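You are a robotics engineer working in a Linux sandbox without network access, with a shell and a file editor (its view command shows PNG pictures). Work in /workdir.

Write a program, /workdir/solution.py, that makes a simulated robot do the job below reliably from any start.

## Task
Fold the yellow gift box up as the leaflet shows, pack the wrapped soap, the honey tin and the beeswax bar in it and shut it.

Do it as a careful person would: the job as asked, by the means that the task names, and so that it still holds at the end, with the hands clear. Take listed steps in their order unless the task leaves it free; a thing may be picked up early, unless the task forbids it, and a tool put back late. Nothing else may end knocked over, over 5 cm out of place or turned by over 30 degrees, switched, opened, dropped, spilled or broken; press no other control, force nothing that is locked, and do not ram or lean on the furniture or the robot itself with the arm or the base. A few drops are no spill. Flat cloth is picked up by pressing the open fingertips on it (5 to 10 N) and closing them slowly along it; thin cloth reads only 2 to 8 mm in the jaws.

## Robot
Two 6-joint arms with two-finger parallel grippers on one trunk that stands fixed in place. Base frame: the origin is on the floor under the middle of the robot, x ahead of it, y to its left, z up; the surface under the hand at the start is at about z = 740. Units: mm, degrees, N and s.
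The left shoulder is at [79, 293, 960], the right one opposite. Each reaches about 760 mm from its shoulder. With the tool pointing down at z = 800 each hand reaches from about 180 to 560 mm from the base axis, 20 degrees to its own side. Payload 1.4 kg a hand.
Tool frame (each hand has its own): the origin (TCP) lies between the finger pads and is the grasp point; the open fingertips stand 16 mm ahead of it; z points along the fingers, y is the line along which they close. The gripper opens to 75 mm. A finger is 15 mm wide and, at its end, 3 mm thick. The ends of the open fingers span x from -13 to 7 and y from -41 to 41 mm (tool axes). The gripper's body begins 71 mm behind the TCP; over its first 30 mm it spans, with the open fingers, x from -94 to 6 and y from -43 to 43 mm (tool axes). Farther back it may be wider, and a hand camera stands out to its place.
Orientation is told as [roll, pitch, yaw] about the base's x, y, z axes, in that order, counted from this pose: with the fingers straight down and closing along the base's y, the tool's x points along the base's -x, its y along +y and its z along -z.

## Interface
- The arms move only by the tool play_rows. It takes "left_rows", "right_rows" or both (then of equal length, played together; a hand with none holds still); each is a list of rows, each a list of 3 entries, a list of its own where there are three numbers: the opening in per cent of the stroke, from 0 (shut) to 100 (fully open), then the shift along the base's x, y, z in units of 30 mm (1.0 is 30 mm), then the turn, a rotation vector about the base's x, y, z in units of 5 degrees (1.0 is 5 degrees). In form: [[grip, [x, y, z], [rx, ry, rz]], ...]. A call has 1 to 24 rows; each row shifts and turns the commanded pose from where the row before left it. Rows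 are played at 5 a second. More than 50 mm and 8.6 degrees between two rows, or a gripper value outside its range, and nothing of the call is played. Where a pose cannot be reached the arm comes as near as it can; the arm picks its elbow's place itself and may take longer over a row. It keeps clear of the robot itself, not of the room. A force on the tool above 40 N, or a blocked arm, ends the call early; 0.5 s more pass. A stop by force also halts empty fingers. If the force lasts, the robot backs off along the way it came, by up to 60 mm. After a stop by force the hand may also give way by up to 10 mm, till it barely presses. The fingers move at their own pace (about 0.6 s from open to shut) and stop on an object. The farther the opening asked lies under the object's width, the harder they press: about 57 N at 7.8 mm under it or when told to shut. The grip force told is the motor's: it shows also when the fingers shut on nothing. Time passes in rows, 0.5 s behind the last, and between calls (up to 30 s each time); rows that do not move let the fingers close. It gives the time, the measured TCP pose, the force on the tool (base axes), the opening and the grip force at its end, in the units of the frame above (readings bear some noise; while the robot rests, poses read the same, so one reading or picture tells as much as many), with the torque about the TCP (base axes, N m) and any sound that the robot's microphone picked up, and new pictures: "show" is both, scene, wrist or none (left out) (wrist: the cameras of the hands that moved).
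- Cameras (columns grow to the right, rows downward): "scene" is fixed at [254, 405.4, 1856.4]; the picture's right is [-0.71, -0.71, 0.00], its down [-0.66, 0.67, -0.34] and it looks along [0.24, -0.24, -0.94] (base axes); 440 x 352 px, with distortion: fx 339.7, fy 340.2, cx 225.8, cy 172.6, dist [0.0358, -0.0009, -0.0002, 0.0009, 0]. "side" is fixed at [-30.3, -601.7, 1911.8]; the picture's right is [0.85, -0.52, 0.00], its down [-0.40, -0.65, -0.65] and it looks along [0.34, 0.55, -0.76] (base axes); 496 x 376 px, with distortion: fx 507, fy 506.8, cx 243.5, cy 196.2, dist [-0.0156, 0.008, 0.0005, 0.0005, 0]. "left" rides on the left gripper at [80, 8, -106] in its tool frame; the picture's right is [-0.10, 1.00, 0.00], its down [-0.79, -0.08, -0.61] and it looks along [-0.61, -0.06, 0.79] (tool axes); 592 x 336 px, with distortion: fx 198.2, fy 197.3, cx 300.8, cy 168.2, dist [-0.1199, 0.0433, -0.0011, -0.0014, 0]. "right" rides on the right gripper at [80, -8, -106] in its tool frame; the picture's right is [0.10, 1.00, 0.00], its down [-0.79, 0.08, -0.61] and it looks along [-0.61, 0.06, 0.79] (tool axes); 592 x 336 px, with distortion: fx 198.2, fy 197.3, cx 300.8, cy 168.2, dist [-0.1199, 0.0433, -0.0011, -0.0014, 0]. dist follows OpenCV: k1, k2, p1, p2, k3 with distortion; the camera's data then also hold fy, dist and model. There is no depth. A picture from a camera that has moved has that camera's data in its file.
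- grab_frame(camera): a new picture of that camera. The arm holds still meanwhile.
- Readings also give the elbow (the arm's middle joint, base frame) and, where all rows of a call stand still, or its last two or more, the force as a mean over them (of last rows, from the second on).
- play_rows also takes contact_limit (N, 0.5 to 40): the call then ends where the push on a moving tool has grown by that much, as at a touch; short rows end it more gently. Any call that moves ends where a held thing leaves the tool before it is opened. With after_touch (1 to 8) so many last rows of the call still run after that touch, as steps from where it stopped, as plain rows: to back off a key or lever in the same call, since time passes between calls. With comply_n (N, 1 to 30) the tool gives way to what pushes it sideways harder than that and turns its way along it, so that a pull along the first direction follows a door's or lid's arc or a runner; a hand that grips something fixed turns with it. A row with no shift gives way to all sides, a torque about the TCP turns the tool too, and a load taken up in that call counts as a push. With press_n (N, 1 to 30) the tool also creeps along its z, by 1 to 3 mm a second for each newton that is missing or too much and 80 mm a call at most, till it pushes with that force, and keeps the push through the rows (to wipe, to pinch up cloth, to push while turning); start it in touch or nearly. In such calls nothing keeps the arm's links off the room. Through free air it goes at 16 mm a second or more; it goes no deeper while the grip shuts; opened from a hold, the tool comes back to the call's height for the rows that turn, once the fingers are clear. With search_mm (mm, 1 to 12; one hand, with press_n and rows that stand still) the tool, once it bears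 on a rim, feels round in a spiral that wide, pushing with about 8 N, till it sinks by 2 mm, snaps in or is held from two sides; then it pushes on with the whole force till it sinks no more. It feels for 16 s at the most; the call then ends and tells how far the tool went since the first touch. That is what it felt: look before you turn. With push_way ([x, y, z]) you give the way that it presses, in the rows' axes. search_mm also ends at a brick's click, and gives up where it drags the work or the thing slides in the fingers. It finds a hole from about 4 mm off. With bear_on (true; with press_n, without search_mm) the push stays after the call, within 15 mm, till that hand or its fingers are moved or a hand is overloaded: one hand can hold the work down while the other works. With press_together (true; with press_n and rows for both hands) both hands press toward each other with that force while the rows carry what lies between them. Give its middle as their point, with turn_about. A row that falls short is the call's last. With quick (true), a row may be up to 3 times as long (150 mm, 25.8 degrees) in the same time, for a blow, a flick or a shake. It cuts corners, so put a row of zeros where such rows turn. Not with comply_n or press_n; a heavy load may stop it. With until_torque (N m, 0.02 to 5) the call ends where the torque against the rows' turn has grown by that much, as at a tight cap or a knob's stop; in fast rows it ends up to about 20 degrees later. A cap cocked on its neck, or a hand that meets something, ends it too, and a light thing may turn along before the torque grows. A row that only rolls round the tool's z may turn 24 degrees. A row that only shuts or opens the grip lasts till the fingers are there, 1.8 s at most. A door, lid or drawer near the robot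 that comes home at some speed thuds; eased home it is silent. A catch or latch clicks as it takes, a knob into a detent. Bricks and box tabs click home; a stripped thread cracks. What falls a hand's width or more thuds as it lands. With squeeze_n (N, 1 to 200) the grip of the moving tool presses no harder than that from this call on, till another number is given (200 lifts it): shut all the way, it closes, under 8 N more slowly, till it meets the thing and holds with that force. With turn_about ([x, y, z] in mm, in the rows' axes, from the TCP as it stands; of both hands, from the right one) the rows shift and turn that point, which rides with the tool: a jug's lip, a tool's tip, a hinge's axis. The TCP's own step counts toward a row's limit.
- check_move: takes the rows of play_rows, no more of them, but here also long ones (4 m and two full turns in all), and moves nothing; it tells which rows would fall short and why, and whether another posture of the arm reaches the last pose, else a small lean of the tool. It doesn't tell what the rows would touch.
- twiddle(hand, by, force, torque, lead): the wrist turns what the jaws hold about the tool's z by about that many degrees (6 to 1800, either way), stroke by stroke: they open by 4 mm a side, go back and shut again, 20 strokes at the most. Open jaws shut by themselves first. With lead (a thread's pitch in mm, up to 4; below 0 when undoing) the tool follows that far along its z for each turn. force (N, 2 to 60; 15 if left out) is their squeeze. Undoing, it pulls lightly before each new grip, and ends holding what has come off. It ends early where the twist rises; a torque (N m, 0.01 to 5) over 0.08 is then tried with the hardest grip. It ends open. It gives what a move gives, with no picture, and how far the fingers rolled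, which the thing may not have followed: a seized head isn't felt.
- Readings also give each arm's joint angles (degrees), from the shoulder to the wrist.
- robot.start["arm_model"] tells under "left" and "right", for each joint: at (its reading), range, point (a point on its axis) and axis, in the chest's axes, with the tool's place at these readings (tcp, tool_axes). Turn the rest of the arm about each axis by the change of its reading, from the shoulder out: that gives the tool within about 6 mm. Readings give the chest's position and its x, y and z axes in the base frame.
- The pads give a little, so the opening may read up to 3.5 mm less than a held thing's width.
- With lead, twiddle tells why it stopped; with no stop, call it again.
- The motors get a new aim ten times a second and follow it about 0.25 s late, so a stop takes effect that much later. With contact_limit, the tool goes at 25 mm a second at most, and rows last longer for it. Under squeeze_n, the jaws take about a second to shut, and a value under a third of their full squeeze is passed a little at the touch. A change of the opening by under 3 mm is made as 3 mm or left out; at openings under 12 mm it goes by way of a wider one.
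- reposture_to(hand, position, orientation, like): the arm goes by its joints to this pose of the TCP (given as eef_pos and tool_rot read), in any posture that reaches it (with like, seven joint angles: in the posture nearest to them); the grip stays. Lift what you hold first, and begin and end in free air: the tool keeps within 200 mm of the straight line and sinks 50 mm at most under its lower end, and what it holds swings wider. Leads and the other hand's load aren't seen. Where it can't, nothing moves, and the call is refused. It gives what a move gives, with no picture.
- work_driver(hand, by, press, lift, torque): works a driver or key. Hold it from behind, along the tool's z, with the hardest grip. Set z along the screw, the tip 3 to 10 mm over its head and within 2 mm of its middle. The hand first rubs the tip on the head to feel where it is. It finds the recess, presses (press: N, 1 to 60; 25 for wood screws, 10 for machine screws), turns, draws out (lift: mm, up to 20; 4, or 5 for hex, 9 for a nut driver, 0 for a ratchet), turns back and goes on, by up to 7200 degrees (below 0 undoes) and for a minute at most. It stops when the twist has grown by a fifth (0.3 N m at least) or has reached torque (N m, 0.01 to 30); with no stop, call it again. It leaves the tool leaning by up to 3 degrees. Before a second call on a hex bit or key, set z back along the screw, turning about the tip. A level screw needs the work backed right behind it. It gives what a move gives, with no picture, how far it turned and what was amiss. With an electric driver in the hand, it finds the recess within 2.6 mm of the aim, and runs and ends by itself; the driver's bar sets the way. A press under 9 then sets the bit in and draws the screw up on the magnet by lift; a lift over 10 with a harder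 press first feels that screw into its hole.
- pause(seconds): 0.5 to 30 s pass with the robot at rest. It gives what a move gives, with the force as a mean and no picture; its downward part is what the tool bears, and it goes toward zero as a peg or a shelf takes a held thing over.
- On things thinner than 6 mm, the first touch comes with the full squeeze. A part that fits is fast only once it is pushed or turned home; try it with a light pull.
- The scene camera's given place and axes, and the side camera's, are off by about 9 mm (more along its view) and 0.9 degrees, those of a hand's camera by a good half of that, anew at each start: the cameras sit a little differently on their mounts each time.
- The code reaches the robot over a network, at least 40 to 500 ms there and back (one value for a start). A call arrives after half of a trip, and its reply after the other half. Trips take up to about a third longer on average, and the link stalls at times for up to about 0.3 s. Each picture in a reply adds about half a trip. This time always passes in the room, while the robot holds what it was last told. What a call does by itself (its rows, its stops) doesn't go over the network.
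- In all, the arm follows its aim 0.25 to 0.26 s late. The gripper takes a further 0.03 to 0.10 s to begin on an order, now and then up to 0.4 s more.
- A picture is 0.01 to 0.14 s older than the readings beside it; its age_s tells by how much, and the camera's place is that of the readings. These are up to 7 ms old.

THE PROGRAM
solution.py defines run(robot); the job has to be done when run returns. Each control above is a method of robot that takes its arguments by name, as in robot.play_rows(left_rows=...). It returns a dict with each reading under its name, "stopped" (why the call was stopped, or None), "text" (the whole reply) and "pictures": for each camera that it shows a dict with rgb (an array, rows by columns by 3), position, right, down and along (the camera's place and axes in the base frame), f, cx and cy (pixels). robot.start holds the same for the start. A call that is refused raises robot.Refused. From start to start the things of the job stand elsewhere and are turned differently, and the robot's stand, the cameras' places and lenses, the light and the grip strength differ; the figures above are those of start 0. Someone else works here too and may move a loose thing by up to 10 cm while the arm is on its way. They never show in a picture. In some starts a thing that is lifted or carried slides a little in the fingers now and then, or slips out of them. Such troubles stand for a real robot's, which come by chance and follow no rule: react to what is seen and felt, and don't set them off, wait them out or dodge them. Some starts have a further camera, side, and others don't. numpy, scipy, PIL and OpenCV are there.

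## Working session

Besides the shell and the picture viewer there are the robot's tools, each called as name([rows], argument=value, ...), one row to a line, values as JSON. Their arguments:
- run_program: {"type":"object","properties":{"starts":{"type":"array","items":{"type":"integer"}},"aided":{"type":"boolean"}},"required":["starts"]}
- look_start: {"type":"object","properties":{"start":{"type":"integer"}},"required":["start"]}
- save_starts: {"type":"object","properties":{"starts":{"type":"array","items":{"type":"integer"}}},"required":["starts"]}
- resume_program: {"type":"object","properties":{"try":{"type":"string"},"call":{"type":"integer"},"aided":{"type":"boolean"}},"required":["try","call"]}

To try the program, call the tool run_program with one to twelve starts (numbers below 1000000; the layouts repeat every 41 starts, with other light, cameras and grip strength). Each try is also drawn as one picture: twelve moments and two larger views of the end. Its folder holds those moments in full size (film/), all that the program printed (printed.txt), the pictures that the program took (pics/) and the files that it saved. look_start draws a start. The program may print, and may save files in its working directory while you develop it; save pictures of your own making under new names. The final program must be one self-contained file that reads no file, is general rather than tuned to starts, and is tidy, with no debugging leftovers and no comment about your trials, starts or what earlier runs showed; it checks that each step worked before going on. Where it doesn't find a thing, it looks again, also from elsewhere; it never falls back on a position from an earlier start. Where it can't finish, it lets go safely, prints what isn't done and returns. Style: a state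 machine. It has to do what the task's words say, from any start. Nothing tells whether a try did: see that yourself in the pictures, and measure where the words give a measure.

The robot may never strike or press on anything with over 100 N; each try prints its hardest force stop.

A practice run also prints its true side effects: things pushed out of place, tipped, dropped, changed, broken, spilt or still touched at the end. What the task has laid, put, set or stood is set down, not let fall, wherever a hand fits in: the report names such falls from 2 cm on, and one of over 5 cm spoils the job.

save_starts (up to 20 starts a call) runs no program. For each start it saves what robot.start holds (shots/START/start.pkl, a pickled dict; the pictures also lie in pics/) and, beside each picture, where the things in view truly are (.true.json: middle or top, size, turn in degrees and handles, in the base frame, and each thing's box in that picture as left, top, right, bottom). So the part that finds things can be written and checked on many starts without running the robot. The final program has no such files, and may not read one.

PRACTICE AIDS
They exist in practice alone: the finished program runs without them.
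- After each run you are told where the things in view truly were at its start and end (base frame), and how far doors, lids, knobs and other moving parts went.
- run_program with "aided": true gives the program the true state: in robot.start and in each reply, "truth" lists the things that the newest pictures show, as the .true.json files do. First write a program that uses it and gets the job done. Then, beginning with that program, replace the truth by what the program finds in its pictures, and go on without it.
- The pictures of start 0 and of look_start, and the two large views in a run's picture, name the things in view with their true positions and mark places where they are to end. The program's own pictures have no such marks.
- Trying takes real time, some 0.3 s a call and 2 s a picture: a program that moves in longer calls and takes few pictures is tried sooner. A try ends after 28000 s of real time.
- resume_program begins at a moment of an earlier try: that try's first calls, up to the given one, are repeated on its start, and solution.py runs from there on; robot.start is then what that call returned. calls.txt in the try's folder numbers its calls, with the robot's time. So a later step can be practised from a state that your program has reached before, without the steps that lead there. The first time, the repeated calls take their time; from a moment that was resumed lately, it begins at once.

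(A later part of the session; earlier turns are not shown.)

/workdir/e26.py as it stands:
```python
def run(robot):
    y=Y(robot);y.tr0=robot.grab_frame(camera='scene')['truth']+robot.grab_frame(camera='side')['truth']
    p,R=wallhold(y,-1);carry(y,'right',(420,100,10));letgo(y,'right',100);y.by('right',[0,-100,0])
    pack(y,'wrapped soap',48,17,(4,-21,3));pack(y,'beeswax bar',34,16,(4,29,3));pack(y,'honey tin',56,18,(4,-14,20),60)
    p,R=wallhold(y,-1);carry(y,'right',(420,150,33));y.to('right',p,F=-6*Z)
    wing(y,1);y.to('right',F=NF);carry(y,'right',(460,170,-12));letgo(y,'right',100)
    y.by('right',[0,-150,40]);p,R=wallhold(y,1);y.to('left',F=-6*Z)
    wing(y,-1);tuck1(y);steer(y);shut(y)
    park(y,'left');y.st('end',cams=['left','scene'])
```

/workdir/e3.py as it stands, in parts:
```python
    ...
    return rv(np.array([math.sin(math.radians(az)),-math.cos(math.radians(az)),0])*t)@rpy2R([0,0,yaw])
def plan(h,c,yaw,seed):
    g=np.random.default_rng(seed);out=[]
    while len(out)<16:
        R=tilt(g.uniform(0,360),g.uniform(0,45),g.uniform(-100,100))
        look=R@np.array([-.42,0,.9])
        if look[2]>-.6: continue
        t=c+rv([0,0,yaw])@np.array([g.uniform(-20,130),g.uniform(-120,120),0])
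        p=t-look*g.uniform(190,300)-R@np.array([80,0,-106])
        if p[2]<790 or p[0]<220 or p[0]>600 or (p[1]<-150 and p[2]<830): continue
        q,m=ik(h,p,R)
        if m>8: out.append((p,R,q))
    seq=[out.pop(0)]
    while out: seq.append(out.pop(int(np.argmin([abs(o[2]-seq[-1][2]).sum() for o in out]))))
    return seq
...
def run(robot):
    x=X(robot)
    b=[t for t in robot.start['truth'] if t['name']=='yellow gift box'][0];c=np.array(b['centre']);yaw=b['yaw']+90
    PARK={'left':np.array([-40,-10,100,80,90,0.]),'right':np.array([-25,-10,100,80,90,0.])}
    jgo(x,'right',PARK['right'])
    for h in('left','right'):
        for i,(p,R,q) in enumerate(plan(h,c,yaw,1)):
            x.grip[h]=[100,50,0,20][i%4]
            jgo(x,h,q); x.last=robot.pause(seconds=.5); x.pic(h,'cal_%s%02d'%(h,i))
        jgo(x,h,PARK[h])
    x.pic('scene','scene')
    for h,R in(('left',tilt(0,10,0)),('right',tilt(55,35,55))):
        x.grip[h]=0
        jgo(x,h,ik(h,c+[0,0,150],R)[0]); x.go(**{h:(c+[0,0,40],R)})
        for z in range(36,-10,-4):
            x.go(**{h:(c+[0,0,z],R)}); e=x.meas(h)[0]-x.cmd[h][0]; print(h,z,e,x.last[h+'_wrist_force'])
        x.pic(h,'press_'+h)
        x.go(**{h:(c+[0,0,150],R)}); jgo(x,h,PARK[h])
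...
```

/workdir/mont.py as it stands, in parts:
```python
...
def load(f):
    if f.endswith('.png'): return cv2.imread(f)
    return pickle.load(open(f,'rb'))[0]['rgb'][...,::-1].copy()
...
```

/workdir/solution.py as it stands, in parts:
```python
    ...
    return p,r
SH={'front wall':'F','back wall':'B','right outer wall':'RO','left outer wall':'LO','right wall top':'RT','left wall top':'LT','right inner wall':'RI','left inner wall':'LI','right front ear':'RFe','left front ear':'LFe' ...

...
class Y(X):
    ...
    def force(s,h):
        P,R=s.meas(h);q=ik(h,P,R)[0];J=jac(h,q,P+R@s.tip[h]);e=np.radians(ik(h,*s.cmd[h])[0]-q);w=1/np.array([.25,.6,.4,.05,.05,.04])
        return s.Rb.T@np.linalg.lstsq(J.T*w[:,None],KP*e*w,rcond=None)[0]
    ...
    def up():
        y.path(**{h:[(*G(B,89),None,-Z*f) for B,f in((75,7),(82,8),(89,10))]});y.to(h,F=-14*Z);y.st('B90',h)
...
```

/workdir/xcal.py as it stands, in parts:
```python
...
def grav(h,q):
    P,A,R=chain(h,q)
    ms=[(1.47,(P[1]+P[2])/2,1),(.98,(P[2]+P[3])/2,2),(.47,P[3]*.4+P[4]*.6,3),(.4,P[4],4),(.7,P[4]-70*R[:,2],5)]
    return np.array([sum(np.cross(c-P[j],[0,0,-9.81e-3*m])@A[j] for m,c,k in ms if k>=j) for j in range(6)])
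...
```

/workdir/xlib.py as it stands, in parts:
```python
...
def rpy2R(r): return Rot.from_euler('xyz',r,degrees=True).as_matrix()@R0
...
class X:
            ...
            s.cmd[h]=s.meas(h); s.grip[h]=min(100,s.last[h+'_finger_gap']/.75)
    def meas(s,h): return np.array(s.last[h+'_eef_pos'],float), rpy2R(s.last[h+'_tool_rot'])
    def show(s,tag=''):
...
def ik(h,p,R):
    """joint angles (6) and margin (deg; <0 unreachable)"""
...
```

View /workdir/v/m.png

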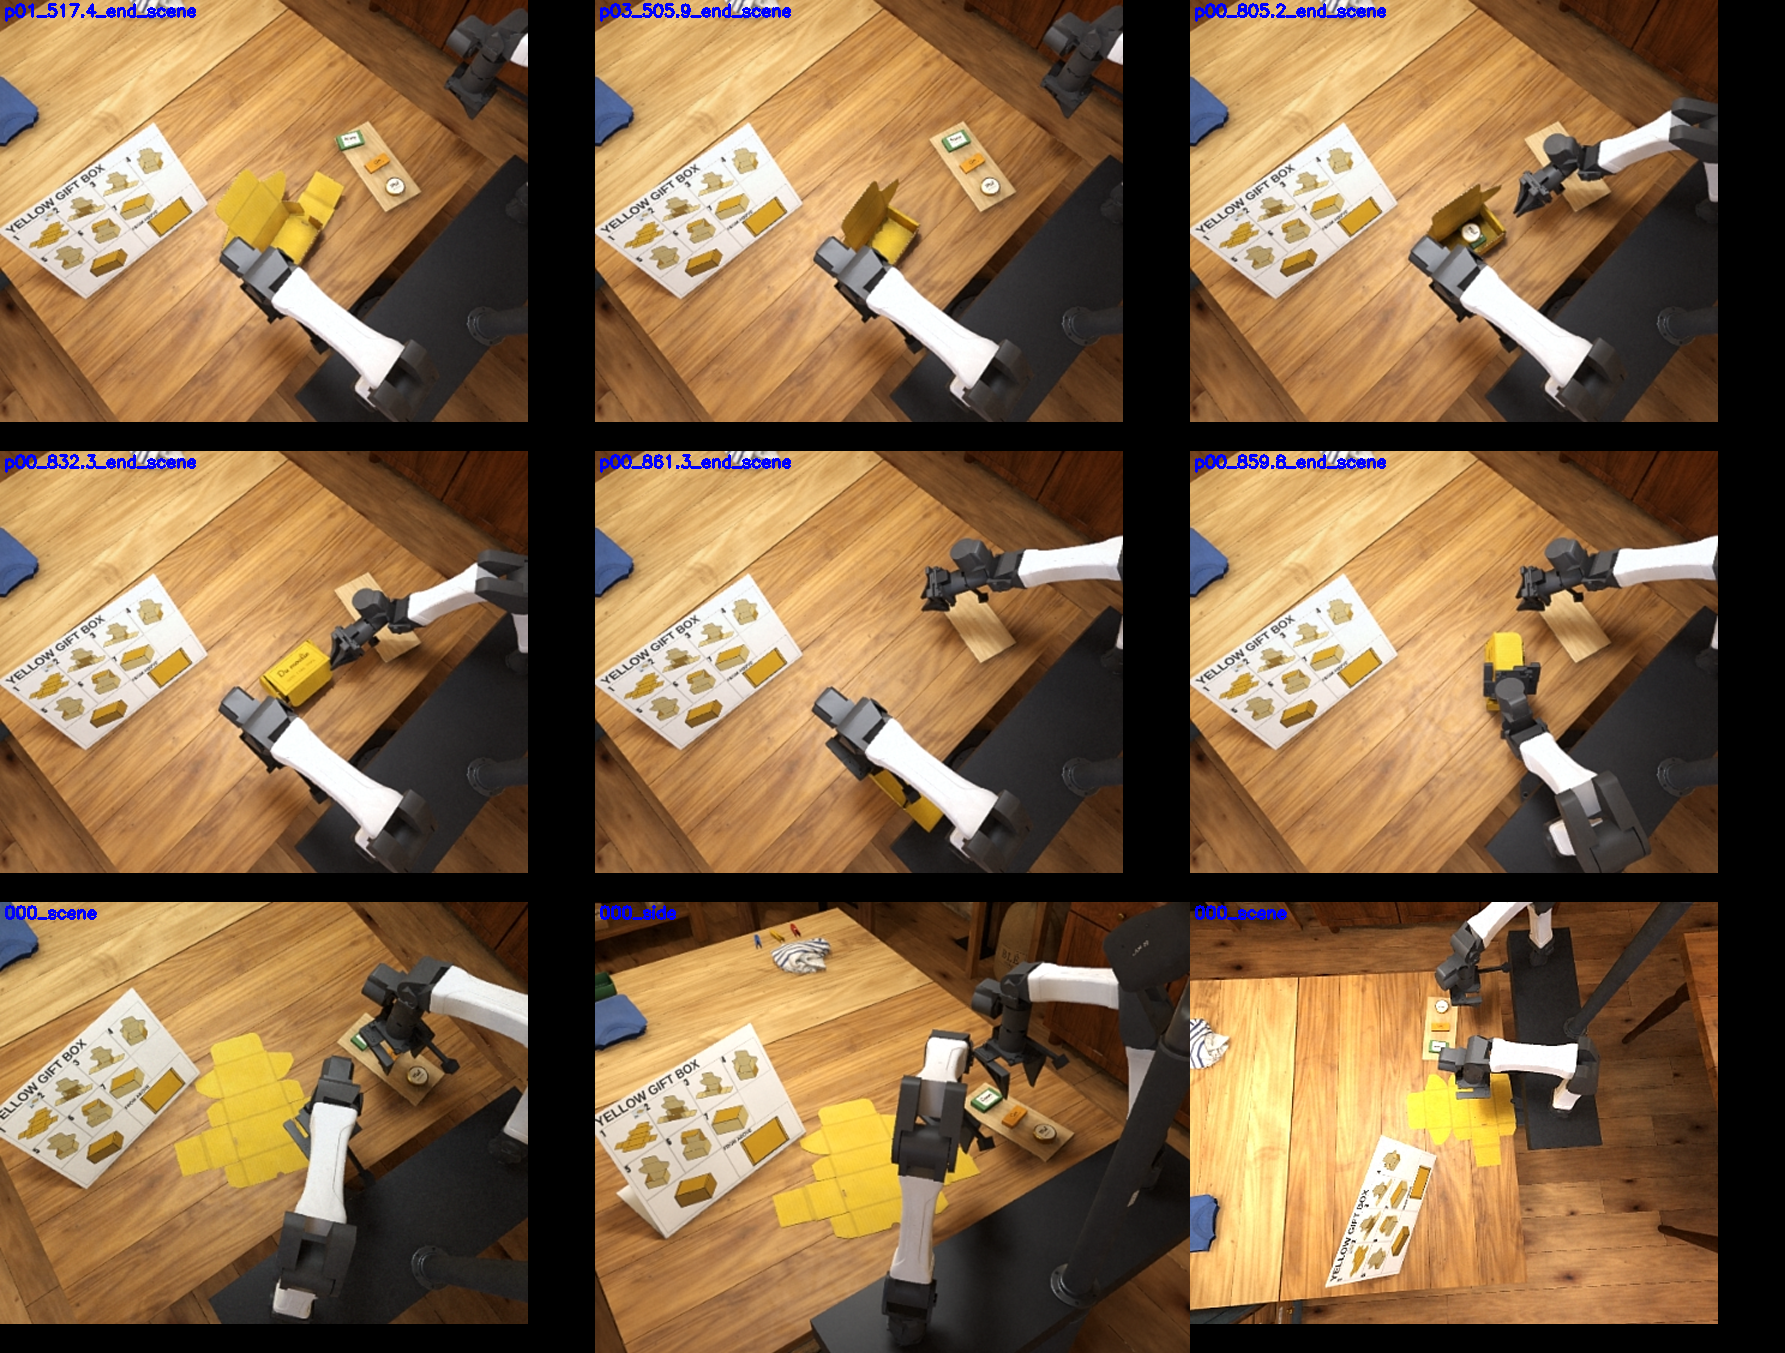

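```bash
cd /workdir; for d in runs/006_start0 runs/006_start12 runs/006_start27; do ls -l --time-style=full-iso $d/solution.py $d/cal_left00.pkl $d/cal_right15.pkl $d/printed.txt | awk '{print $7,$9}'; tail -1 $d/calls.txt; done; for d in runs/0[345]*; do echo $d $(stat -c %y $d/solution.py | cut -c12-19) $(stat -c %y $d/printed.txt | cut -c12-19) $(head -c 100 $d/printed.txt | tr '\n' ' ' | cut -c1-30) $(tail -1 $d/calls.txt); done; for d in runs/040* runs/042* runs/043*; do ls -l --time-style=full-iso $d/p0*.pkl | awk '{print $7,$9}'; done
```

```text
09:47:56.877311104 runs/006_start0/cal_left00.pkl
09:57:20.533685917 runs/006_start0/cal_right15.pkl
10:01:27.962817269 runs/006_start0/printed.txt
09:47:27.095365129 runs/006_start0/solution.py
137 202.6 s play_rows
09:48:11.630467094 runs/006_start12/cal_left00.pkl
09:58:02.645444167 runs/006_start12/cal_right15.pkl
10:02:25.769245024 runs/006_start12/printed.txt
09:47:29.751403321 runs/006_start12/solution.py
137 213.3 s play_rows
09:47:51.974015486 runs/006_start27/cal_left00.pkl
09:57:31.716489591 runs/006_start27/cal_right15.pkl
10:01:40.061704498 runs/006_start27/printed.txt
09:47:28.643199737 runs/006_start27/solution.py
140 206.6 s play_rows
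runs/030_start0 16:31:52 16:39:20 restored 335.2_in l [ 7.2 68.2 205 351.9 s grab_frame
runs/031_start0 16:46:33 16:50:59 restored 321.5_sq l [11.1 79.5 194 341.3 s pause
runs/032_start0 16:52:33 16:55:27 restored 321.5_sq l [11.4 83.2 197 345.4 s pause
runs/033_start0 17:00:05 17:08:44 104.3_hold r [ 10.5 -142. 66 130.6 s play_rows
runs/034_start0 17:14:19 17:21:48 restored 359.0_pinched l [-50. 223 399.6 s play_rows
runs/035_start0 17:24:38 17:40:06 restored 411.1_earpinch r [ 49 279 482.6 s grab_frame
runs/036_start0 17:47:32 18:01:41 TEXT ['stops so far: 1'] TEXT 309 528.6 s pause
runs/037_start0 18:12:06 18:16:49 31.0_hold r [ 8.1 -134.5 - 40 68.1 s play_rows
runs/038_start0 18:18:36 18:24:20 31.6_hold r [ 9.1 -133.7 - 71 93.3 s play_rows
runs/039_start0 18:29:35 18:36:45 restored 145.1_pinched l [-52. 90 180.8 s pause
runs/040_start0 18:47:50 19:01:58 restored 146.1_pinched l [-51. 154 297.6 s grab_frame
runs/041_start0 19:04:28 19:23:34 312.6_pinched r [-44.3 -53.7 176 336.9 s play_rows
runs/042_start0 20:05:02 20:21:29 303.9_let l [-30.7 8.5 118.4 236 441.9 s grab_frame
runs/043_start0 20:41:28 21:02:42 restored 414.6_F90 r [-47.7 -5 268 490.7 s grab_frame
runs/044_start0 21:13:29 21:24:10 restored 414.6_F90 r [-47.7 -5 278 517.9 s grab_frame
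runs/045_start0 21:36:27 21:54:36 303.9_let l [-30.7 8.5 118.4 275 506.3 s grab_frame
runs/046_start0 22:02:41 22:48:39 restored 516.6_grip r [ 11.8 281 518.5 s play_rows
runs/047_start0 22:51:21 23:11:10 restored 517.5_wall r [ -4.5 - 441 805.7 s grab_frame
runs/048_start0 23:14:45 23:21:18 NOW {'RW': 6.3, 'B': 89.3, 'Li 351 631.4 s grab_frame
runs/049_start0 23:24:05 23:34:07 NOW {'RW': 6.3, 'B': 89.2, 'Li 428 743.9 s play_rows
runs/050_start0 23:39:01 00:02:27 restored NOW {'LW': 95.4, 'B': 486 833.3 s grab_frame
runs/051_start0 00:08:51 00:23:54 635.0_carried r [ -4.1 -84.9 417 745.7 s play_rows
runs/052_start0 00:26:50 00:44:36 restored 760.3_wall r [ -3.4 - 453 800.9 s grab_frame
runs/053_start0 00:47:51 00:56:54 restored NOW {'RW': 94.6, 'B': 495 862.4 s grab_frame
runs/054_start0 01:00:39 01:05:46 restored NOW {'RW': 94.6, 'B': 501 860.8 s grab_frame
runs/055_start0 01:08:42 01:13:27 restored NOW {'RW': 94.6, 'B': 499 860.2 s grab_frame
18:50:32.731738933 runs/040_start0/p00_163.3_forked_right.pkl
18:53:49.682304584 runs/040_start0/p01_201.2_end_left.pkl
18:59:42.106970558 runs/040_start0/p02_277.5_forked_right.pkl
19:01:58.984331680 runs/040_start0/p03_297.4_end_left.pkl
20:14:21.354816244 runs/042_start0/p00_381.6_forked_left.pkl
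20:17:01.526269377 runs/042_start0/p01_401.3_a_left.pkl
20:20:17.377922164 runs/042_start0/p02_430.8_r2_right.pkl
20:20:32.657868163 runs/042_start0/p03_433.1_r4_right.pkl
20:21:29.890049681 runs/042_start0/p04_441.7_first_left.pkl
20:56:09.047034984 runs/043_start0/p00_436.0_r2_right.pkl
20:56:25.856874792 runs/043_start0/p01_438.3_r4_right.pkl
20:58:57.239168459 runs/043_start0/p02_458.7_free_left.pkl
21:00:36.910935738 runs/043_start0/p03_474.2_r2_left.pkl
21:00:54.044813357 runs/043_start0/p04_476.5_r4_left.pkl
21:02:42.236317718 runs/043_start0/p05_490.5_end_left.pkl
```

```bash
cd /workdir; cat > fr.py <<'E'
from xlib import *
exec(open('xcal.py').read())
src=open('e3.py').read();exec(src[src.index('def plan'):src.index('def fk')])
import json
np.set_printoptions(precision=2,suppress=True,linewidth=200)
for st in(0,12,27):
    b=[t for c in('scene','side','left') for f in __import__('glob').glob('shots/%d/pics/000_%s.true.json'%(st,c)) for t in json.load(open(f))['things'] if t['name']=='yellow gift box'][0]
    for h in('left','right'):
        S=plan(h,np.array(b['centre']),b['yaw']+90,1);E=[];D=[];T=[]
        for i,(p,R,q) in enumerate(S):
            rd=pickle.load(open('runs/006_start%d/cal_%s%02d.pkl'%(st,h,i),'rb'))[1]
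            qm=ik(h,np.array(rd[h+'_eef_pos']),rpy2R(rd[h+'_tool_rot']))[0]
            if i: E.append(qm-q);D.append(q-S[i-1][2]);T.append(grav(h,q))
        E,D,T=map(np.array,(E,D,T));out=[]
        for j in range(6):
            A=np.c_[np.tanh(D[:,j]/1.),np.ones(len(E)),T[:,j]] if j in(1,2,3,4) else np.c_[np.tanh(D[:,j]),np.ones(len(E))]
            x=np.linalg.lstsq(A,E[:,j],rcond=None)[0];out.append('J%d %s sd %.2f->%.2f'%(j+1,x,E[:,j].std(),(E[:,j]-A@x).std()))
        print(st,h,' | '.join(out))
print(rd.keys());print(rd['text'])
E
python3 fr.py; grep -h -i "click" runs/045_start0/printed.txt | head -3; grep -h TEXT runs/0[345]*/printed.txt | cut -c1-260 | sed 's/[0-9.]\+/N/g' | sort | uniq -c | sort -rn | head -20
python3 - <<'E'
import pickle,numpy as np,cv2
rows=[]
for i in (0,3,5,11,14,17,22,29):
    s=pickle.load(open('/workdir/shots/%d/start.pkl'%i,'rb'))
    r=[]
    for c in('scene','left'):
        im=s['pictures'][c]['rgb'];f=im.astype(np.float32)+8;F=(f[...,1]-f[...,2])/f.sum(2)*3
        a=cv2.applyColorMap(np.uint8(np.clip(F/1.1,0,1)*255),cv2.COLORMAP_TURBO)
        r+=[cv2.resize(x,(int(x.shape[1]*230/x.shape[0]),230)) if c=='scene' else cv2.resize(x,(405,230)) for x in(im[...,::-1],a)]
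    r=[cv2.resize(x,(290,230)) if k<2 else x for k,x in enumerate(r)]
    rows.append(np.hstack(r))
    print(i,{c:p['rgb'].shape for c,p in s['pictures'].items()},s['pictures']['scene']['position'])
cv2.imwrite('/workdir/v/m.png',np.vstack(rows[:6]))
E
```

```text
0 left J1 [-0.17 -0.03] sd 0.21->0.14 | J2 [-0.45 -0.05  0.  ] sd 0.43->0.15 | J3 [-0.32  0.12 -0.02] sd 0.38->0.25 | J4 [-0.25  0.04  0.02] sd 0.33->0.21 | J5 [-0.17 -0.01  1.41] sd 0.30->0.09 | J6 [-0.22 -0.01] sd 0.29->0.18
0 right J1 [-0.17 -0.02] sd 0.18->0.07 | J2 [-0.43 -0.22  0.01] sd 0.45->0.23 | J3 [-0.16 -5.59  1.11] sd 0.44->0.36 | J4 [-0.12 -0.31  0.46] sd 0.36->0.31 | J5 [-0.29 -0.01  0.07] sd 0.31->0.12 | J6 [-0.24  0.01] sd 0.27->0.16
12 left J1 [-0.18 -0.02] sd 0.19->0.09 | J2 [-0.34  0.34 -0.04] sd 0.39->0.14 | J3 [-0.27 -1.08  0.27] sd 0.35->0.20 | J4 [-0.2  -0.07  0.13] sd 0.31->0.23 | J5 [-0.19 -0.03  0.74] sd 0.28->0.14 | J6 [-0.22 -0.06] sd 0.22->0.11
12 right J1 [-0.07 -0.02] sd 0.15->0.13 | J2 [-0.39  0.83 -0.08] sd 0.47->0.27 | J3 [-0.33 -3.99  0.8 ] sd 0.58->0.46 | J4 [-0.37  0.1  -0.64] sd 0.40->0.27 | J5 [-0.2  -0.01 -0.83] sd 0.26->0.12 | J6 [-0.2 -0. ] sd 0.23->0.13
27 left J1 [-0.16 -0.05] sd 0.17->0.08 | J2 [-0.4   0.23 -0.03] sd 0.43->0.17 | J3 [-0.1  -1.42  0.31] sd 0.38->0.33 | J4 [-0.23  0.13 -0.27] sd 0.33->0.26 | J5 [-0.2  -0.08  0.87] sd 0.30->0.12 | J6 [-0.23 -0.06] sd 0.27->0.16
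27 right J1 [-0.18 -0.02] sd 0.20->0.11 | J2 [-0.39  0.78 -0.06] sd 0.49->0.26 | J3 [-0.09 -5.39  1.03] sd 0.58->0.53 | J4 [-0.11  0.11 -0.54] sd 0.39->0.38 | J5 [-0.25 -0.07 -0.59] sd 0.31->0.14 | J6 [-0.25 -0.01] sd 0.32->0.22
dict_keys(['stopped', 'text', 't', 'left_eef_pos', 'left_tool_rot', 'left_wrist_force', 'left_mean force', 'left_moment', 'left_finger_gap', 'left_gripper_force', 'left_joint angles', 'left_elbow', 'right_eef_pos', 'right_tool_rot', 'right_wrist_force', 'right_mean force', 'right_moment', 'right_finger_gap', 'right_gripper_force', 'right_joint angles', 'right_elbow', 'chest position', 'chest axes', 'truth'])
t: 148.8
left_eef_pos: [225.4, 440.5, 1034.9]
left_tool_rot: [-0.2, -9.7, 39.8]
left_wrist_force: [-0.3, 0.1, -0.1]
left_mean force: [0.56, 0.4, 0.49]
left_moment: [-0.04, 0.0, -0.01]
left_finger_gap: 15.0
left_gripper_force: 0.0
left_joint angles: [-40.4, -9.9, 0.0, 100.1, 80.1, 89.7, -0.6]
left_elbow: [41.1, 284.1, 1220.1]
right_eef_pos: [324.9, 123.5, 834.5]
right_tool_rot: [-9.7, -8.6, 56.6]
right_wrist_force: [-1.9, -4.2, -0.6]
right_mean force: [-2.21, -3.84, -0.14]
right_moment: [-0.03, -0.04, -0.04]
right_finger_gap: 15.0
right_gripper_force: 0.1
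right_joint angles: [61.0, 64.1, 0.0, 39.4, 68.6, 100.3, 4.5]
right_elbow: [185.0, -74.9, 1075.1]
chest position: [0.0, 0.1, 960.2]
chest axes: [[1.0, 0.0, 0.0], [0.0, 1.0, 0.0], [0.0, 0.0, 1.0]]
TEXT ['heard: click']
TEXT ['heard: click']
     64 TEXT ['stops so far: N']
     30 TEXT ['stops so far: N, the hardest at N N']
      5 TEXT ['heard: click']
      2 TEXT ['stops so far: N, the hardest at N N', 'stopped in row N (left hand): the force on the tool passed its limit at N N (the readings are from after the stop); the commanded pose is now the measured one']
      2 TEXT ['stopped in row N (left hand): the force on the tool passed its limit at N N (the readings are from after the stop); the commanded pose is now the measured one']
      2 TEXT ['left hand out of reach, approached as far as the arm can: row N (row N: the arm would meet the other arm; short by N mm and N degrees)']
      1 TEXT ['stops so far: N', 'stopped in row N (right hand): the arm was blocked; the commanded pose is now the measured one']
      1 TEXT ['stopped in row N (right hand): the held thing left the tool; the commanded pose is now the measured one']
      1 TEXT ['stopped in row N (right hand): the force on the tool passed its limit at N N (the readings are from after the stop); the commanded pose is now the measured one']
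      1 TEXT ['heard: click', 'stops so far: N']
0 {'scene': (352, 440, 3), 'right': (336, 592, 3), 'left': (336, 592, 3), 'side': (376, 496, 3)} [ 254.   405.4 1856.4]
3 {'scene': (352, 440, 3), 'right': (336, 592, 3), 'left': (336, 592, 3), 'side': (376, 496, 3)} [ 281.6  225.2 1936.7]
5 {'scene': (352, 440, 3), 'right': (336, 592, 3), 'left': (336, 592, 3), 'side': (376, 496, 3)} [ 237.5  341.3 1961.5]
11 {'scene': (352, 440, 3), 'right': (336, 592, 3), 'left': (336, 592, 3), 'side': (376, 496, 3)} [ 418.5  499.4 1901.8]
14 {'scene': (352, 440, 3), 'right': (336, 592, 3), 'left': (336, 592, 3), 'side': (376, 496, 3)} [ 666.9  445.7 1958. ]
17 {'scene': (352, 440, 3), 'right': (336, 592, 3), 'left': (336, 592, 3), 'side': (376, 496, 3)} [ 445.5  456.8 1948.1]
22 {'scene': (352, 440, 3), 'right': (336, 592, 3), 'left': (336, 592, 3), 'side': (376, 496, 3)} [ 239.9  342.2 1896.8]
29 {'scene': (352, 440, 3), 'right': (336, 592, 3), 'left': (336, 592, 3), 'side': (376, 496, 3)} [ 200.   250.3 1856.1]
```

View /workdir/v/m.png

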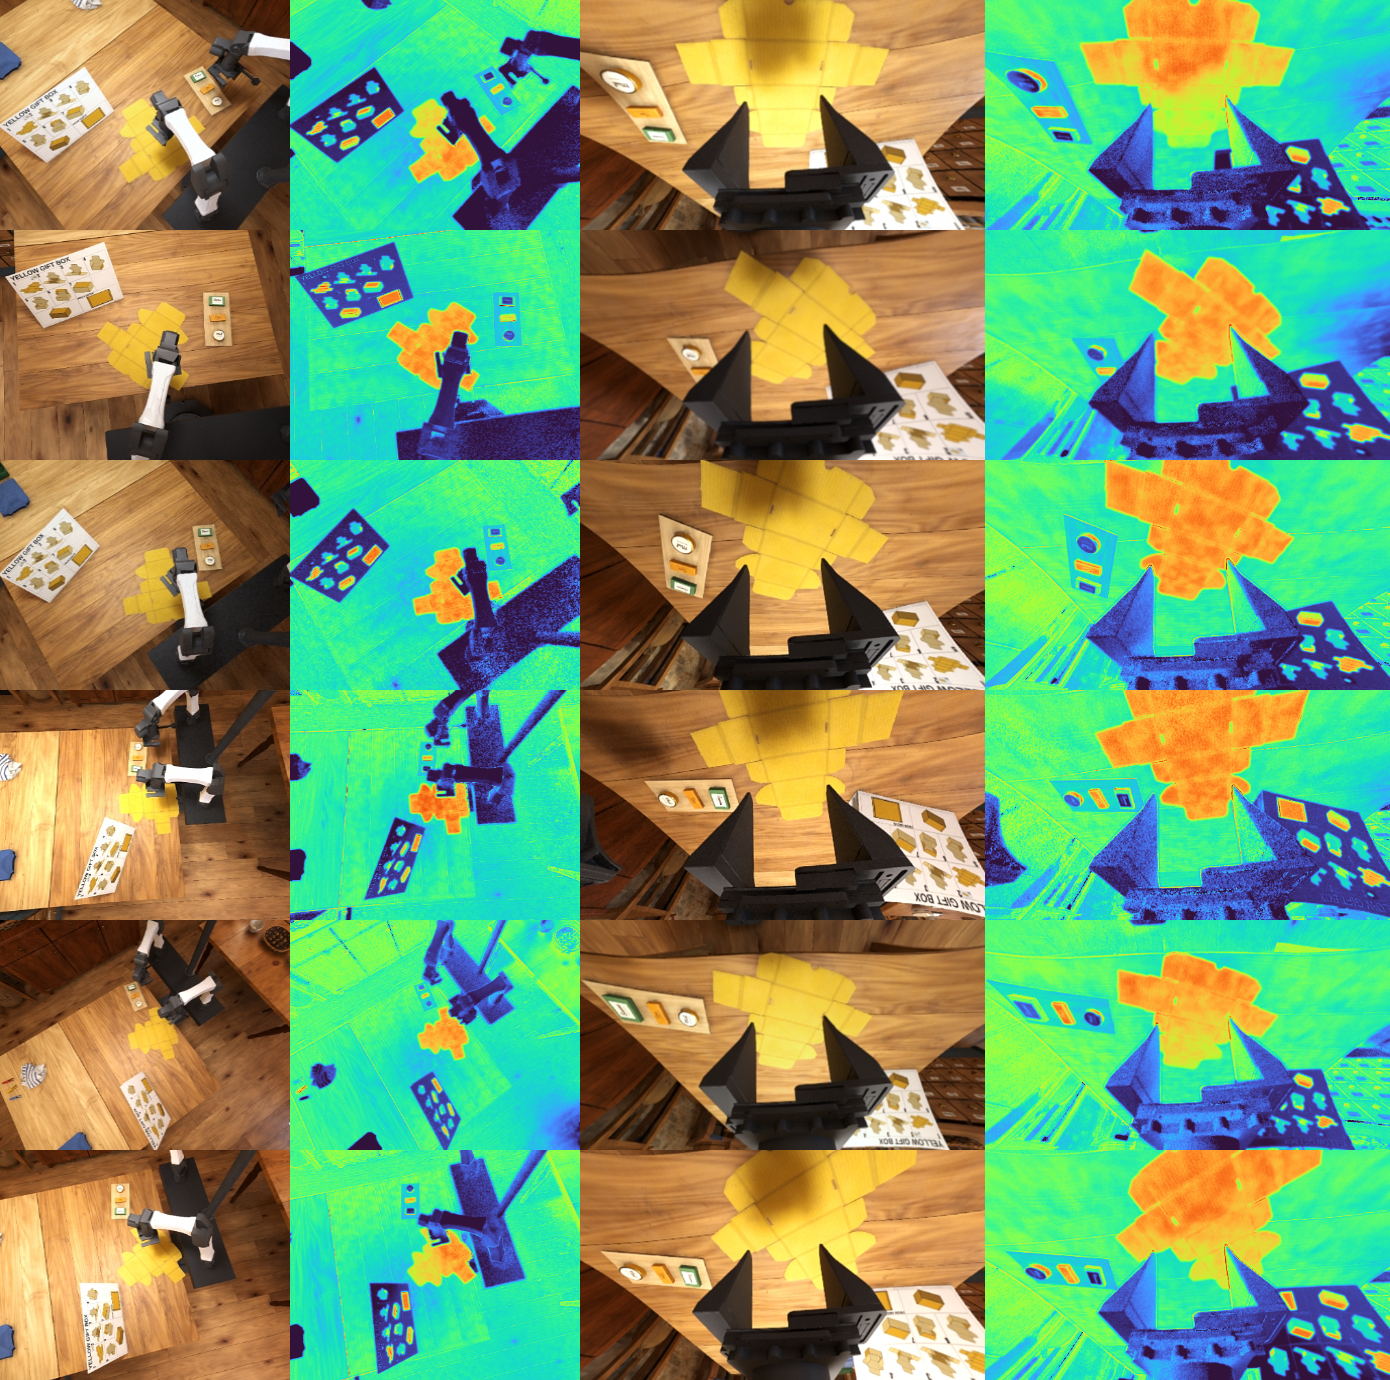

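```bash
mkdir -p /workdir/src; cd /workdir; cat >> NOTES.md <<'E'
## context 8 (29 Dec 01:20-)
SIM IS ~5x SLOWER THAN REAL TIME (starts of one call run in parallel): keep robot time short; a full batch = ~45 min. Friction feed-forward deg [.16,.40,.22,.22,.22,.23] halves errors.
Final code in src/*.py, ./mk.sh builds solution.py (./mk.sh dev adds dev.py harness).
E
cat > src/a_geom.py <<'E'
"""Folds the yellow gift box up, packs the soap, the wax and the tin in it and shuts it.

The program is a state machine (class Job, at the end). One hand holds the card while the other
makes a fold; after each fold the cameras measure the box, and the next state follows from that.

Units are mm, degrees, N and s. The box's frame lies on the table under the middle of its floor,
with x toward the lid and y to the left.
"""
import itertools
import math
from dataclasses import dataclass, replace

import cv2
import numpy as np
from scipy.linalg import block_diag
from scipy.spatial import ConvexHull, cKDTree

X, Y, Z = np.eye(3)
LEFT, RIGHT = 1, -1
HAND = {LEFT: "left", RIGHT: "right"}
TABLE = 740.0


class Trouble(Exception):
    """A step did not go as planned; the hands have to let go and the box has to be looked at."""


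class Shifted(Exception):
    """A thing is no longer where the step was planned for."""


# ---------------------------------------------------------------------------------- rotations

DOWN = np.diag([-1.0, 1.0, -1.0])


def vec(*values):
    return np.array(values, float)


def norm(v):
    return np.linalg.norm(v, axis=-1)


def dot(a, b):
    return (a * b).sum(-1)


def cos(degrees):
    return np.cos(np.radians(degrees))


def sin(degrees):
    return np.sin(np.radians(degrees))


def atan2(y, x):
    return np.degrees(np.arctan2(y, x))


def rot(vector):
    return cv2.Rodrigues(np.radians(np.asarray(vector, float)))[0]


def rotvec(axes):
    return np.degrees(cv2.Rodrigues(np.ascontiguousarray(axes))[0].ravel())


def blend(first, second, share):
    return rot(rotvec(second @ first.T) * np.clip(share, 0, 1)) @ first


def from_rpy(rpy):
    return rot(rpy[2] * Z) @ rot(rpy[1] * Y) @ rot(rpy[0] * X) @ DOWN


def leaning(heading, angle, yaw=0):
    """Tool axes, turned by yaw and then leaned so that the fingers point toward the heading."""
    return rot(angle * vec(sin(heading), -cos(heading), 0)) @ rot(yaw * Z) @ DOWN


def slanted(along_x, along_y, yaw):
    """Tool axes with the fingers slanted by these angles toward x and toward y."""
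    x, y = np.tan(np.radians([along_x, along_y]))
    return leaning(atan2(y, x), atan2(math.hypot(x, y), 1), yaw)


def table_frame(place):
    """Axes and origin of one or many places (x, y, yaw) on the table."""
    x, y, yaw = np.moveaxis(np.asarray(place, float), -1, 0)
    c, s, zero = cos(yaw), sin(yaw), 0 * yaw
    axes = np.stack([c, -s, zero, s, c, zero, zero, zero, zero + 1], -1)
    return axes.reshape(*yaw.shape, 3, 3), np.stack([x, y, zero + TABLE], -1)


def placed(place, points):
    """Points of a frame that stands at one or many places, in the base frame."""
    axes, origin = table_frame(place)
    return points @ np.swapaxes(axes, -1, -2) + origin[..., None, :]


# ----------------------------------------------------------------------------------- the arms
# The joints are azimuth, shoulder, elbow, wrist pitch, wrist roll and spin. All functions here
# take any number of postures at once.

UPPER_ARM, FOREARM, WRIST, ELBOW_BEND = 264.0, 252.2, 73.8, 13.76
WRIST_TO_TCP = vec(44, 0, 166.5)
LOWEST, HIGHEST = vec(-140, -88, 25, -88, -88, -118), vec(140, 118, 175, 88, 88, 118)
STIFFNESS = vec(80, 80, 80, 12, 10, 10)
FRICTION = vec(0.14, 0.34, 0.19, 0.19, 0.19, 0.19)
LINK_MASS = vec(1.47, 0.98, 0.47, 0.4, 0.7)
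TIP = vec(0, 0, 16)
STROKE = 75.0

# Spheres round the hand: x, y, z, radius, and how far each moves in y with the opening.
HAND_SPHERES = np.array(
    [(-44, 0, z, 32, 0) for z in (-190, -160, -130, -105)]
    + [(x, y, -82, 27, 0) for x in (-76, -44, -12) for y in (-25, 25)]
    + [(x, 0, -117, 12, 0) for x in (0, 26, 52)] + [(80, y, -115, 22, 0) for y in (-14, 14)]
    + [(x, s * y, z, r, s / 2) for s in (-1, 1)
       for x, y, z, r in ((0, 2, 8, 9), (-6, 4, -12, 13), (-14, 9, -36, 19), (-12, 10, -60, 17),
                          (-46, 10, -60, 17), (-78, 10, -64, 17))], float)


def shoulder_of(side):
    return vec(60, 300 * side, 960)


class Posture:
    """Where an arm's joints, their axes and its tool lie at the joint angles q."""

    def __init__(self, side, q):
        azimuth, shoulder, elbow, pitch, roll, spin = np.moveaxis(np.asarray(q)[..., None], -2, 0)
        out, across = cos(azimuth) * X + sin(azimuth) * Y, cos(azimuth) * Y - sin(azimuth) * X

        def raised(angle):
            return sin(angle) * out + cos(angle) * Z

        link, roll_axis = raised(shoulder + elbow + pitch), raised(shoulder + elbow + pitch - 90)
        fingers = cos(roll) * link + sin(roll) * across
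        sideways = cos(roll) * across - sin(roll) * link
        base = shoulder_of(side) + 0 * out
        upper = base + 20 * out
        middle = upper + UPPER_ARM * raised(shoulder)
        lower = middle + FOREARM * raised(shoulder + elbow - ELBOW_BEND)
        wrist = lower + WRIST * link
        self.points = np.stack([base, upper, middle, lower, wrist, wrist], -2)
        self.hinges = np.stack([Z + 0 * out, across, across, across, roll_axis, -fingers], -2)
        self.axes = np.stack([-cos(spin) * roll_axis - sin(spin) * sideways,
                              cos(spin) * sideways - sin(spin) * roll_axis, fingers], -1)
        self.tcp = wrist + self.axes @ WRIST_TO_TCP

    def torques(self, point, force):
        """Joint torques (N m) of a force that acts at a point."""
        lever = point[..., None, :] - self.points
        return dot(np.cross(lever, force[..., None, :]), self.hinges) / 1000

    def weight_torques(self):
        p = np.moveaxis(self.points, -2, 0)
        centres = ((p[1] + p[2]) / 2, (p[2] + p[3]) / 2, 0.4 * p[3] + 0.6 * p[4], p[4],
                   p[4] + 70 * self.axes[..., 2])
        return sum(self.torques(centre, -9.81 * mass * Z) * (np.arange(6) <= link + 1)
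                   for link, (centre, mass) in enumerate(zip(centres, LINK_MASS)))

    def spheres(self, gap):
        """Centres and radii of spheres that cover the arm and its hand."""
        p = np.moveaxis(self.points, -2, 0)
        motor = p[4] + 65 * self.hinges[..., 4, :]
        links = [(a + share * (b - a), radius)
                 for a, b, radius, count in ((p[1], p[2], 45, 4), (p[2], p[3], 40, 6),
                                             (p[3], p[4], 38, 2), (p[4], motor, 35, 2))
                 for share in np.arange(1, count + 1) / count]
        hand = HAND_SPHERES[:, :3] + np.asarray(gap)[..., None, None] * HAND_SPHERES[:, 4:] * Y
        hand = hand @ np.swapaxes(self.axes, -1, -2) + self.tcp[..., None, :]
        centres = np.concatenate([np.stack([c for c, _ in links], -2), hand], -2)
        return centres, np.r_[[r for _, r in links], HAND_SPHERES[:, 3]]


def elbow_angles(out, up):
    """Shoulder and elbow angles that put the forearm's end so far out and up."""
    span = np.minimum(np.hypot(out, up), UPPER_ARM + FOREARM)
    corner = (UPPER_ARM ** 2 + span ** 2 - FOREARM ** 2) / (2 * UPPER_ARM * span)
    shoulder = atan2(out, up) - np.degrees(np.arccos(np.clip(corner, -1, 1)))
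    forearm = atan2(out - UPPER_ARM * sin(shoulder), up - UPPER_ARM * cos(shoulder))
    return shoulder, forearm - shoulder + ELBOW_BEND


def inverse(side, tcp, axes):
    wrist = tcp - axes @ WRIST_TO_TCP - shoulder_of(side)
    azimuth = atan2(wrist[..., 1], wrist[..., 0])
    out = cos(azimuth)[..., None] * X + sin(azimuth)[..., None] * Y
    fingers, thumb = axes[..., 2], axes[..., 0]
    lean = atan2(-dot(fingers, out), -fingers[..., 2])
    roll = np.degrees(np.arcsin(np.clip(dot(fingers, np.cross(Z, out)), -1, 1)))
    shoulder, elbow = elbow_angles(dot(wrist, out) + WRIST * sin(lean) - 20,
                                   wrist[..., 2] + WRIST * cos(lean))
    unspun = sin(lean)[..., None] * Z - cos(lean)[..., None] * out
    spin = -atan2(dot(np.cross(unspun, thumb), fingers), dot(unspun, thumb))
    return np.stack([azimuth, shoulder, elbow, lean + 180 - shoulder - elbow, roll, spin], -1)


def leeway(side, q):
    """Degrees left to the nearest joint limit, or to the robot's platform under the wrist."""
    wrist = Posture(side, q).points[..., 3:5, :]
    platform = np.hypot(np.maximum(wrist[..., 0] - 140, 0), np.maximum(wrist[..., 2] - 890, 0))
    return np.minimum(np.minimum(q - LOWEST, HIGHEST - q).min(-1), (platform.min(-1) - 45) / 2)


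def lifted(q, height):
    """The posture q with the hand raised and drawn in a little."""
    forearm = q[1] + q[2] - ELBOW_BEND
    shoulder, elbow = elbow_angles(UPPER_ARM * sin(q[1]) + FOREARM * sin(forearm) - 0.35 * height,
                                   UPPER_ARM * cos(q[1]) + FOREARM * cos(forearm) + height)
    return np.clip(vec(q[0], shoulder, elbow, q[1:4].sum() - shoulder - elbow, q[4], q[5]),
                   LOWEST + 4, HIGHEST - 4)


# ------------------------------------------------------------------------------------ the box

CARD = 3.0
WALL_X, WALL_Y, RIM = 51.5, 88.3, 73.0
SIDE = {LEFT: "left ", RIGHT: "right "}


class Panel:
    """A panel of the flat blank, hinged to its parent along a line through `pivot`."""

    def __init__(self, parent, pivot, outward, outline):
        self.parent, self.pivot, self.hinge = parent, vec(*pivot, 0), np.cross(vec(*outward, 0), Z)
        corners = np.c_[outline, np.zeros(len(outline))]
        if np.cross(corners, np.roll(corners, -1, 0))[:, 2].sum() < 0:
            corners = corners[::-1]
        rim, edge, normals = [], [], []
        for a, b in zip(corners, np.roll(corners, -1, 0)):
            length = norm(b - a)
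            rim += list(np.linspace(a, b, math.ceil(length / 14), endpoint=False))
            for s in np.arange(3, length - 2, 6):
                edge.append(a + (b - a) * s / length)
                normals.append(np.cross(b - a, Z) / length)
        self.rim, self.edge, self.normals = np.array(rim), np.array(edge), np.array(normals)
        spans = [np.arange(low + 7, high, 14) for low, high in zip(corners.min(0), corners.max(0))]
        contour = np.float32(corners[:, :2])
        inner = [(x, y, 0) for x in spans[0] for y in spans[1]
                 if cv2.pointPolygonTest(contour, (x, y), False) > 0]
        self.cloud = np.array(rim + inner)


def cut_blank():
    def both(half):
        return half + [(x, -y) for x, y in half[::-1]]

    panels = {
        "floor": Panel(None, (0, 0), (1, 0), both([(-WALL_X, WALL_Y), (WALL_X, WALL_Y)])),
        "front": Panel("floor", (-WALL_X, 0), (-1, 0),
                       both([(-WALL_X, 84.9), (-125, 84.9), (-125, 10), (-116, 4)])),
        "back": Panel("floor", (WALL_X, 0), (1, 0), both([(WALL_X, 84.9), (124.7, 84.9)])),
        "lid": Panel("back", (124.7, 0), (1, 0), both([(124.7, 77), (224, 77)])),
        "tuck": Panel("lid", (224, 0), (1, 0), both([(224, 73.5), (277, 71), (287, 63), (291, 52)])),
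    }
    ear = [(53.5, 84.9), (53.5, 126), (58, 132), (106, 132), (121.8, 108), (122.5, 84.9)]
    wing = [(127, 77), (127, 86), (137, 111), (153, 130), (168, 140.5), (186, 141.5), (193, 140),
            (214, 80), (215, 77)]
    for side, prefix in SIDE.items():
        for name, parent, hinge, outline in (
                ("front ear", "front", 84.9, [(-x, y) for x, y in ear]),
                ("back ear", "back", 84.9, ear),
                ("wing", "lid", 77, wing),
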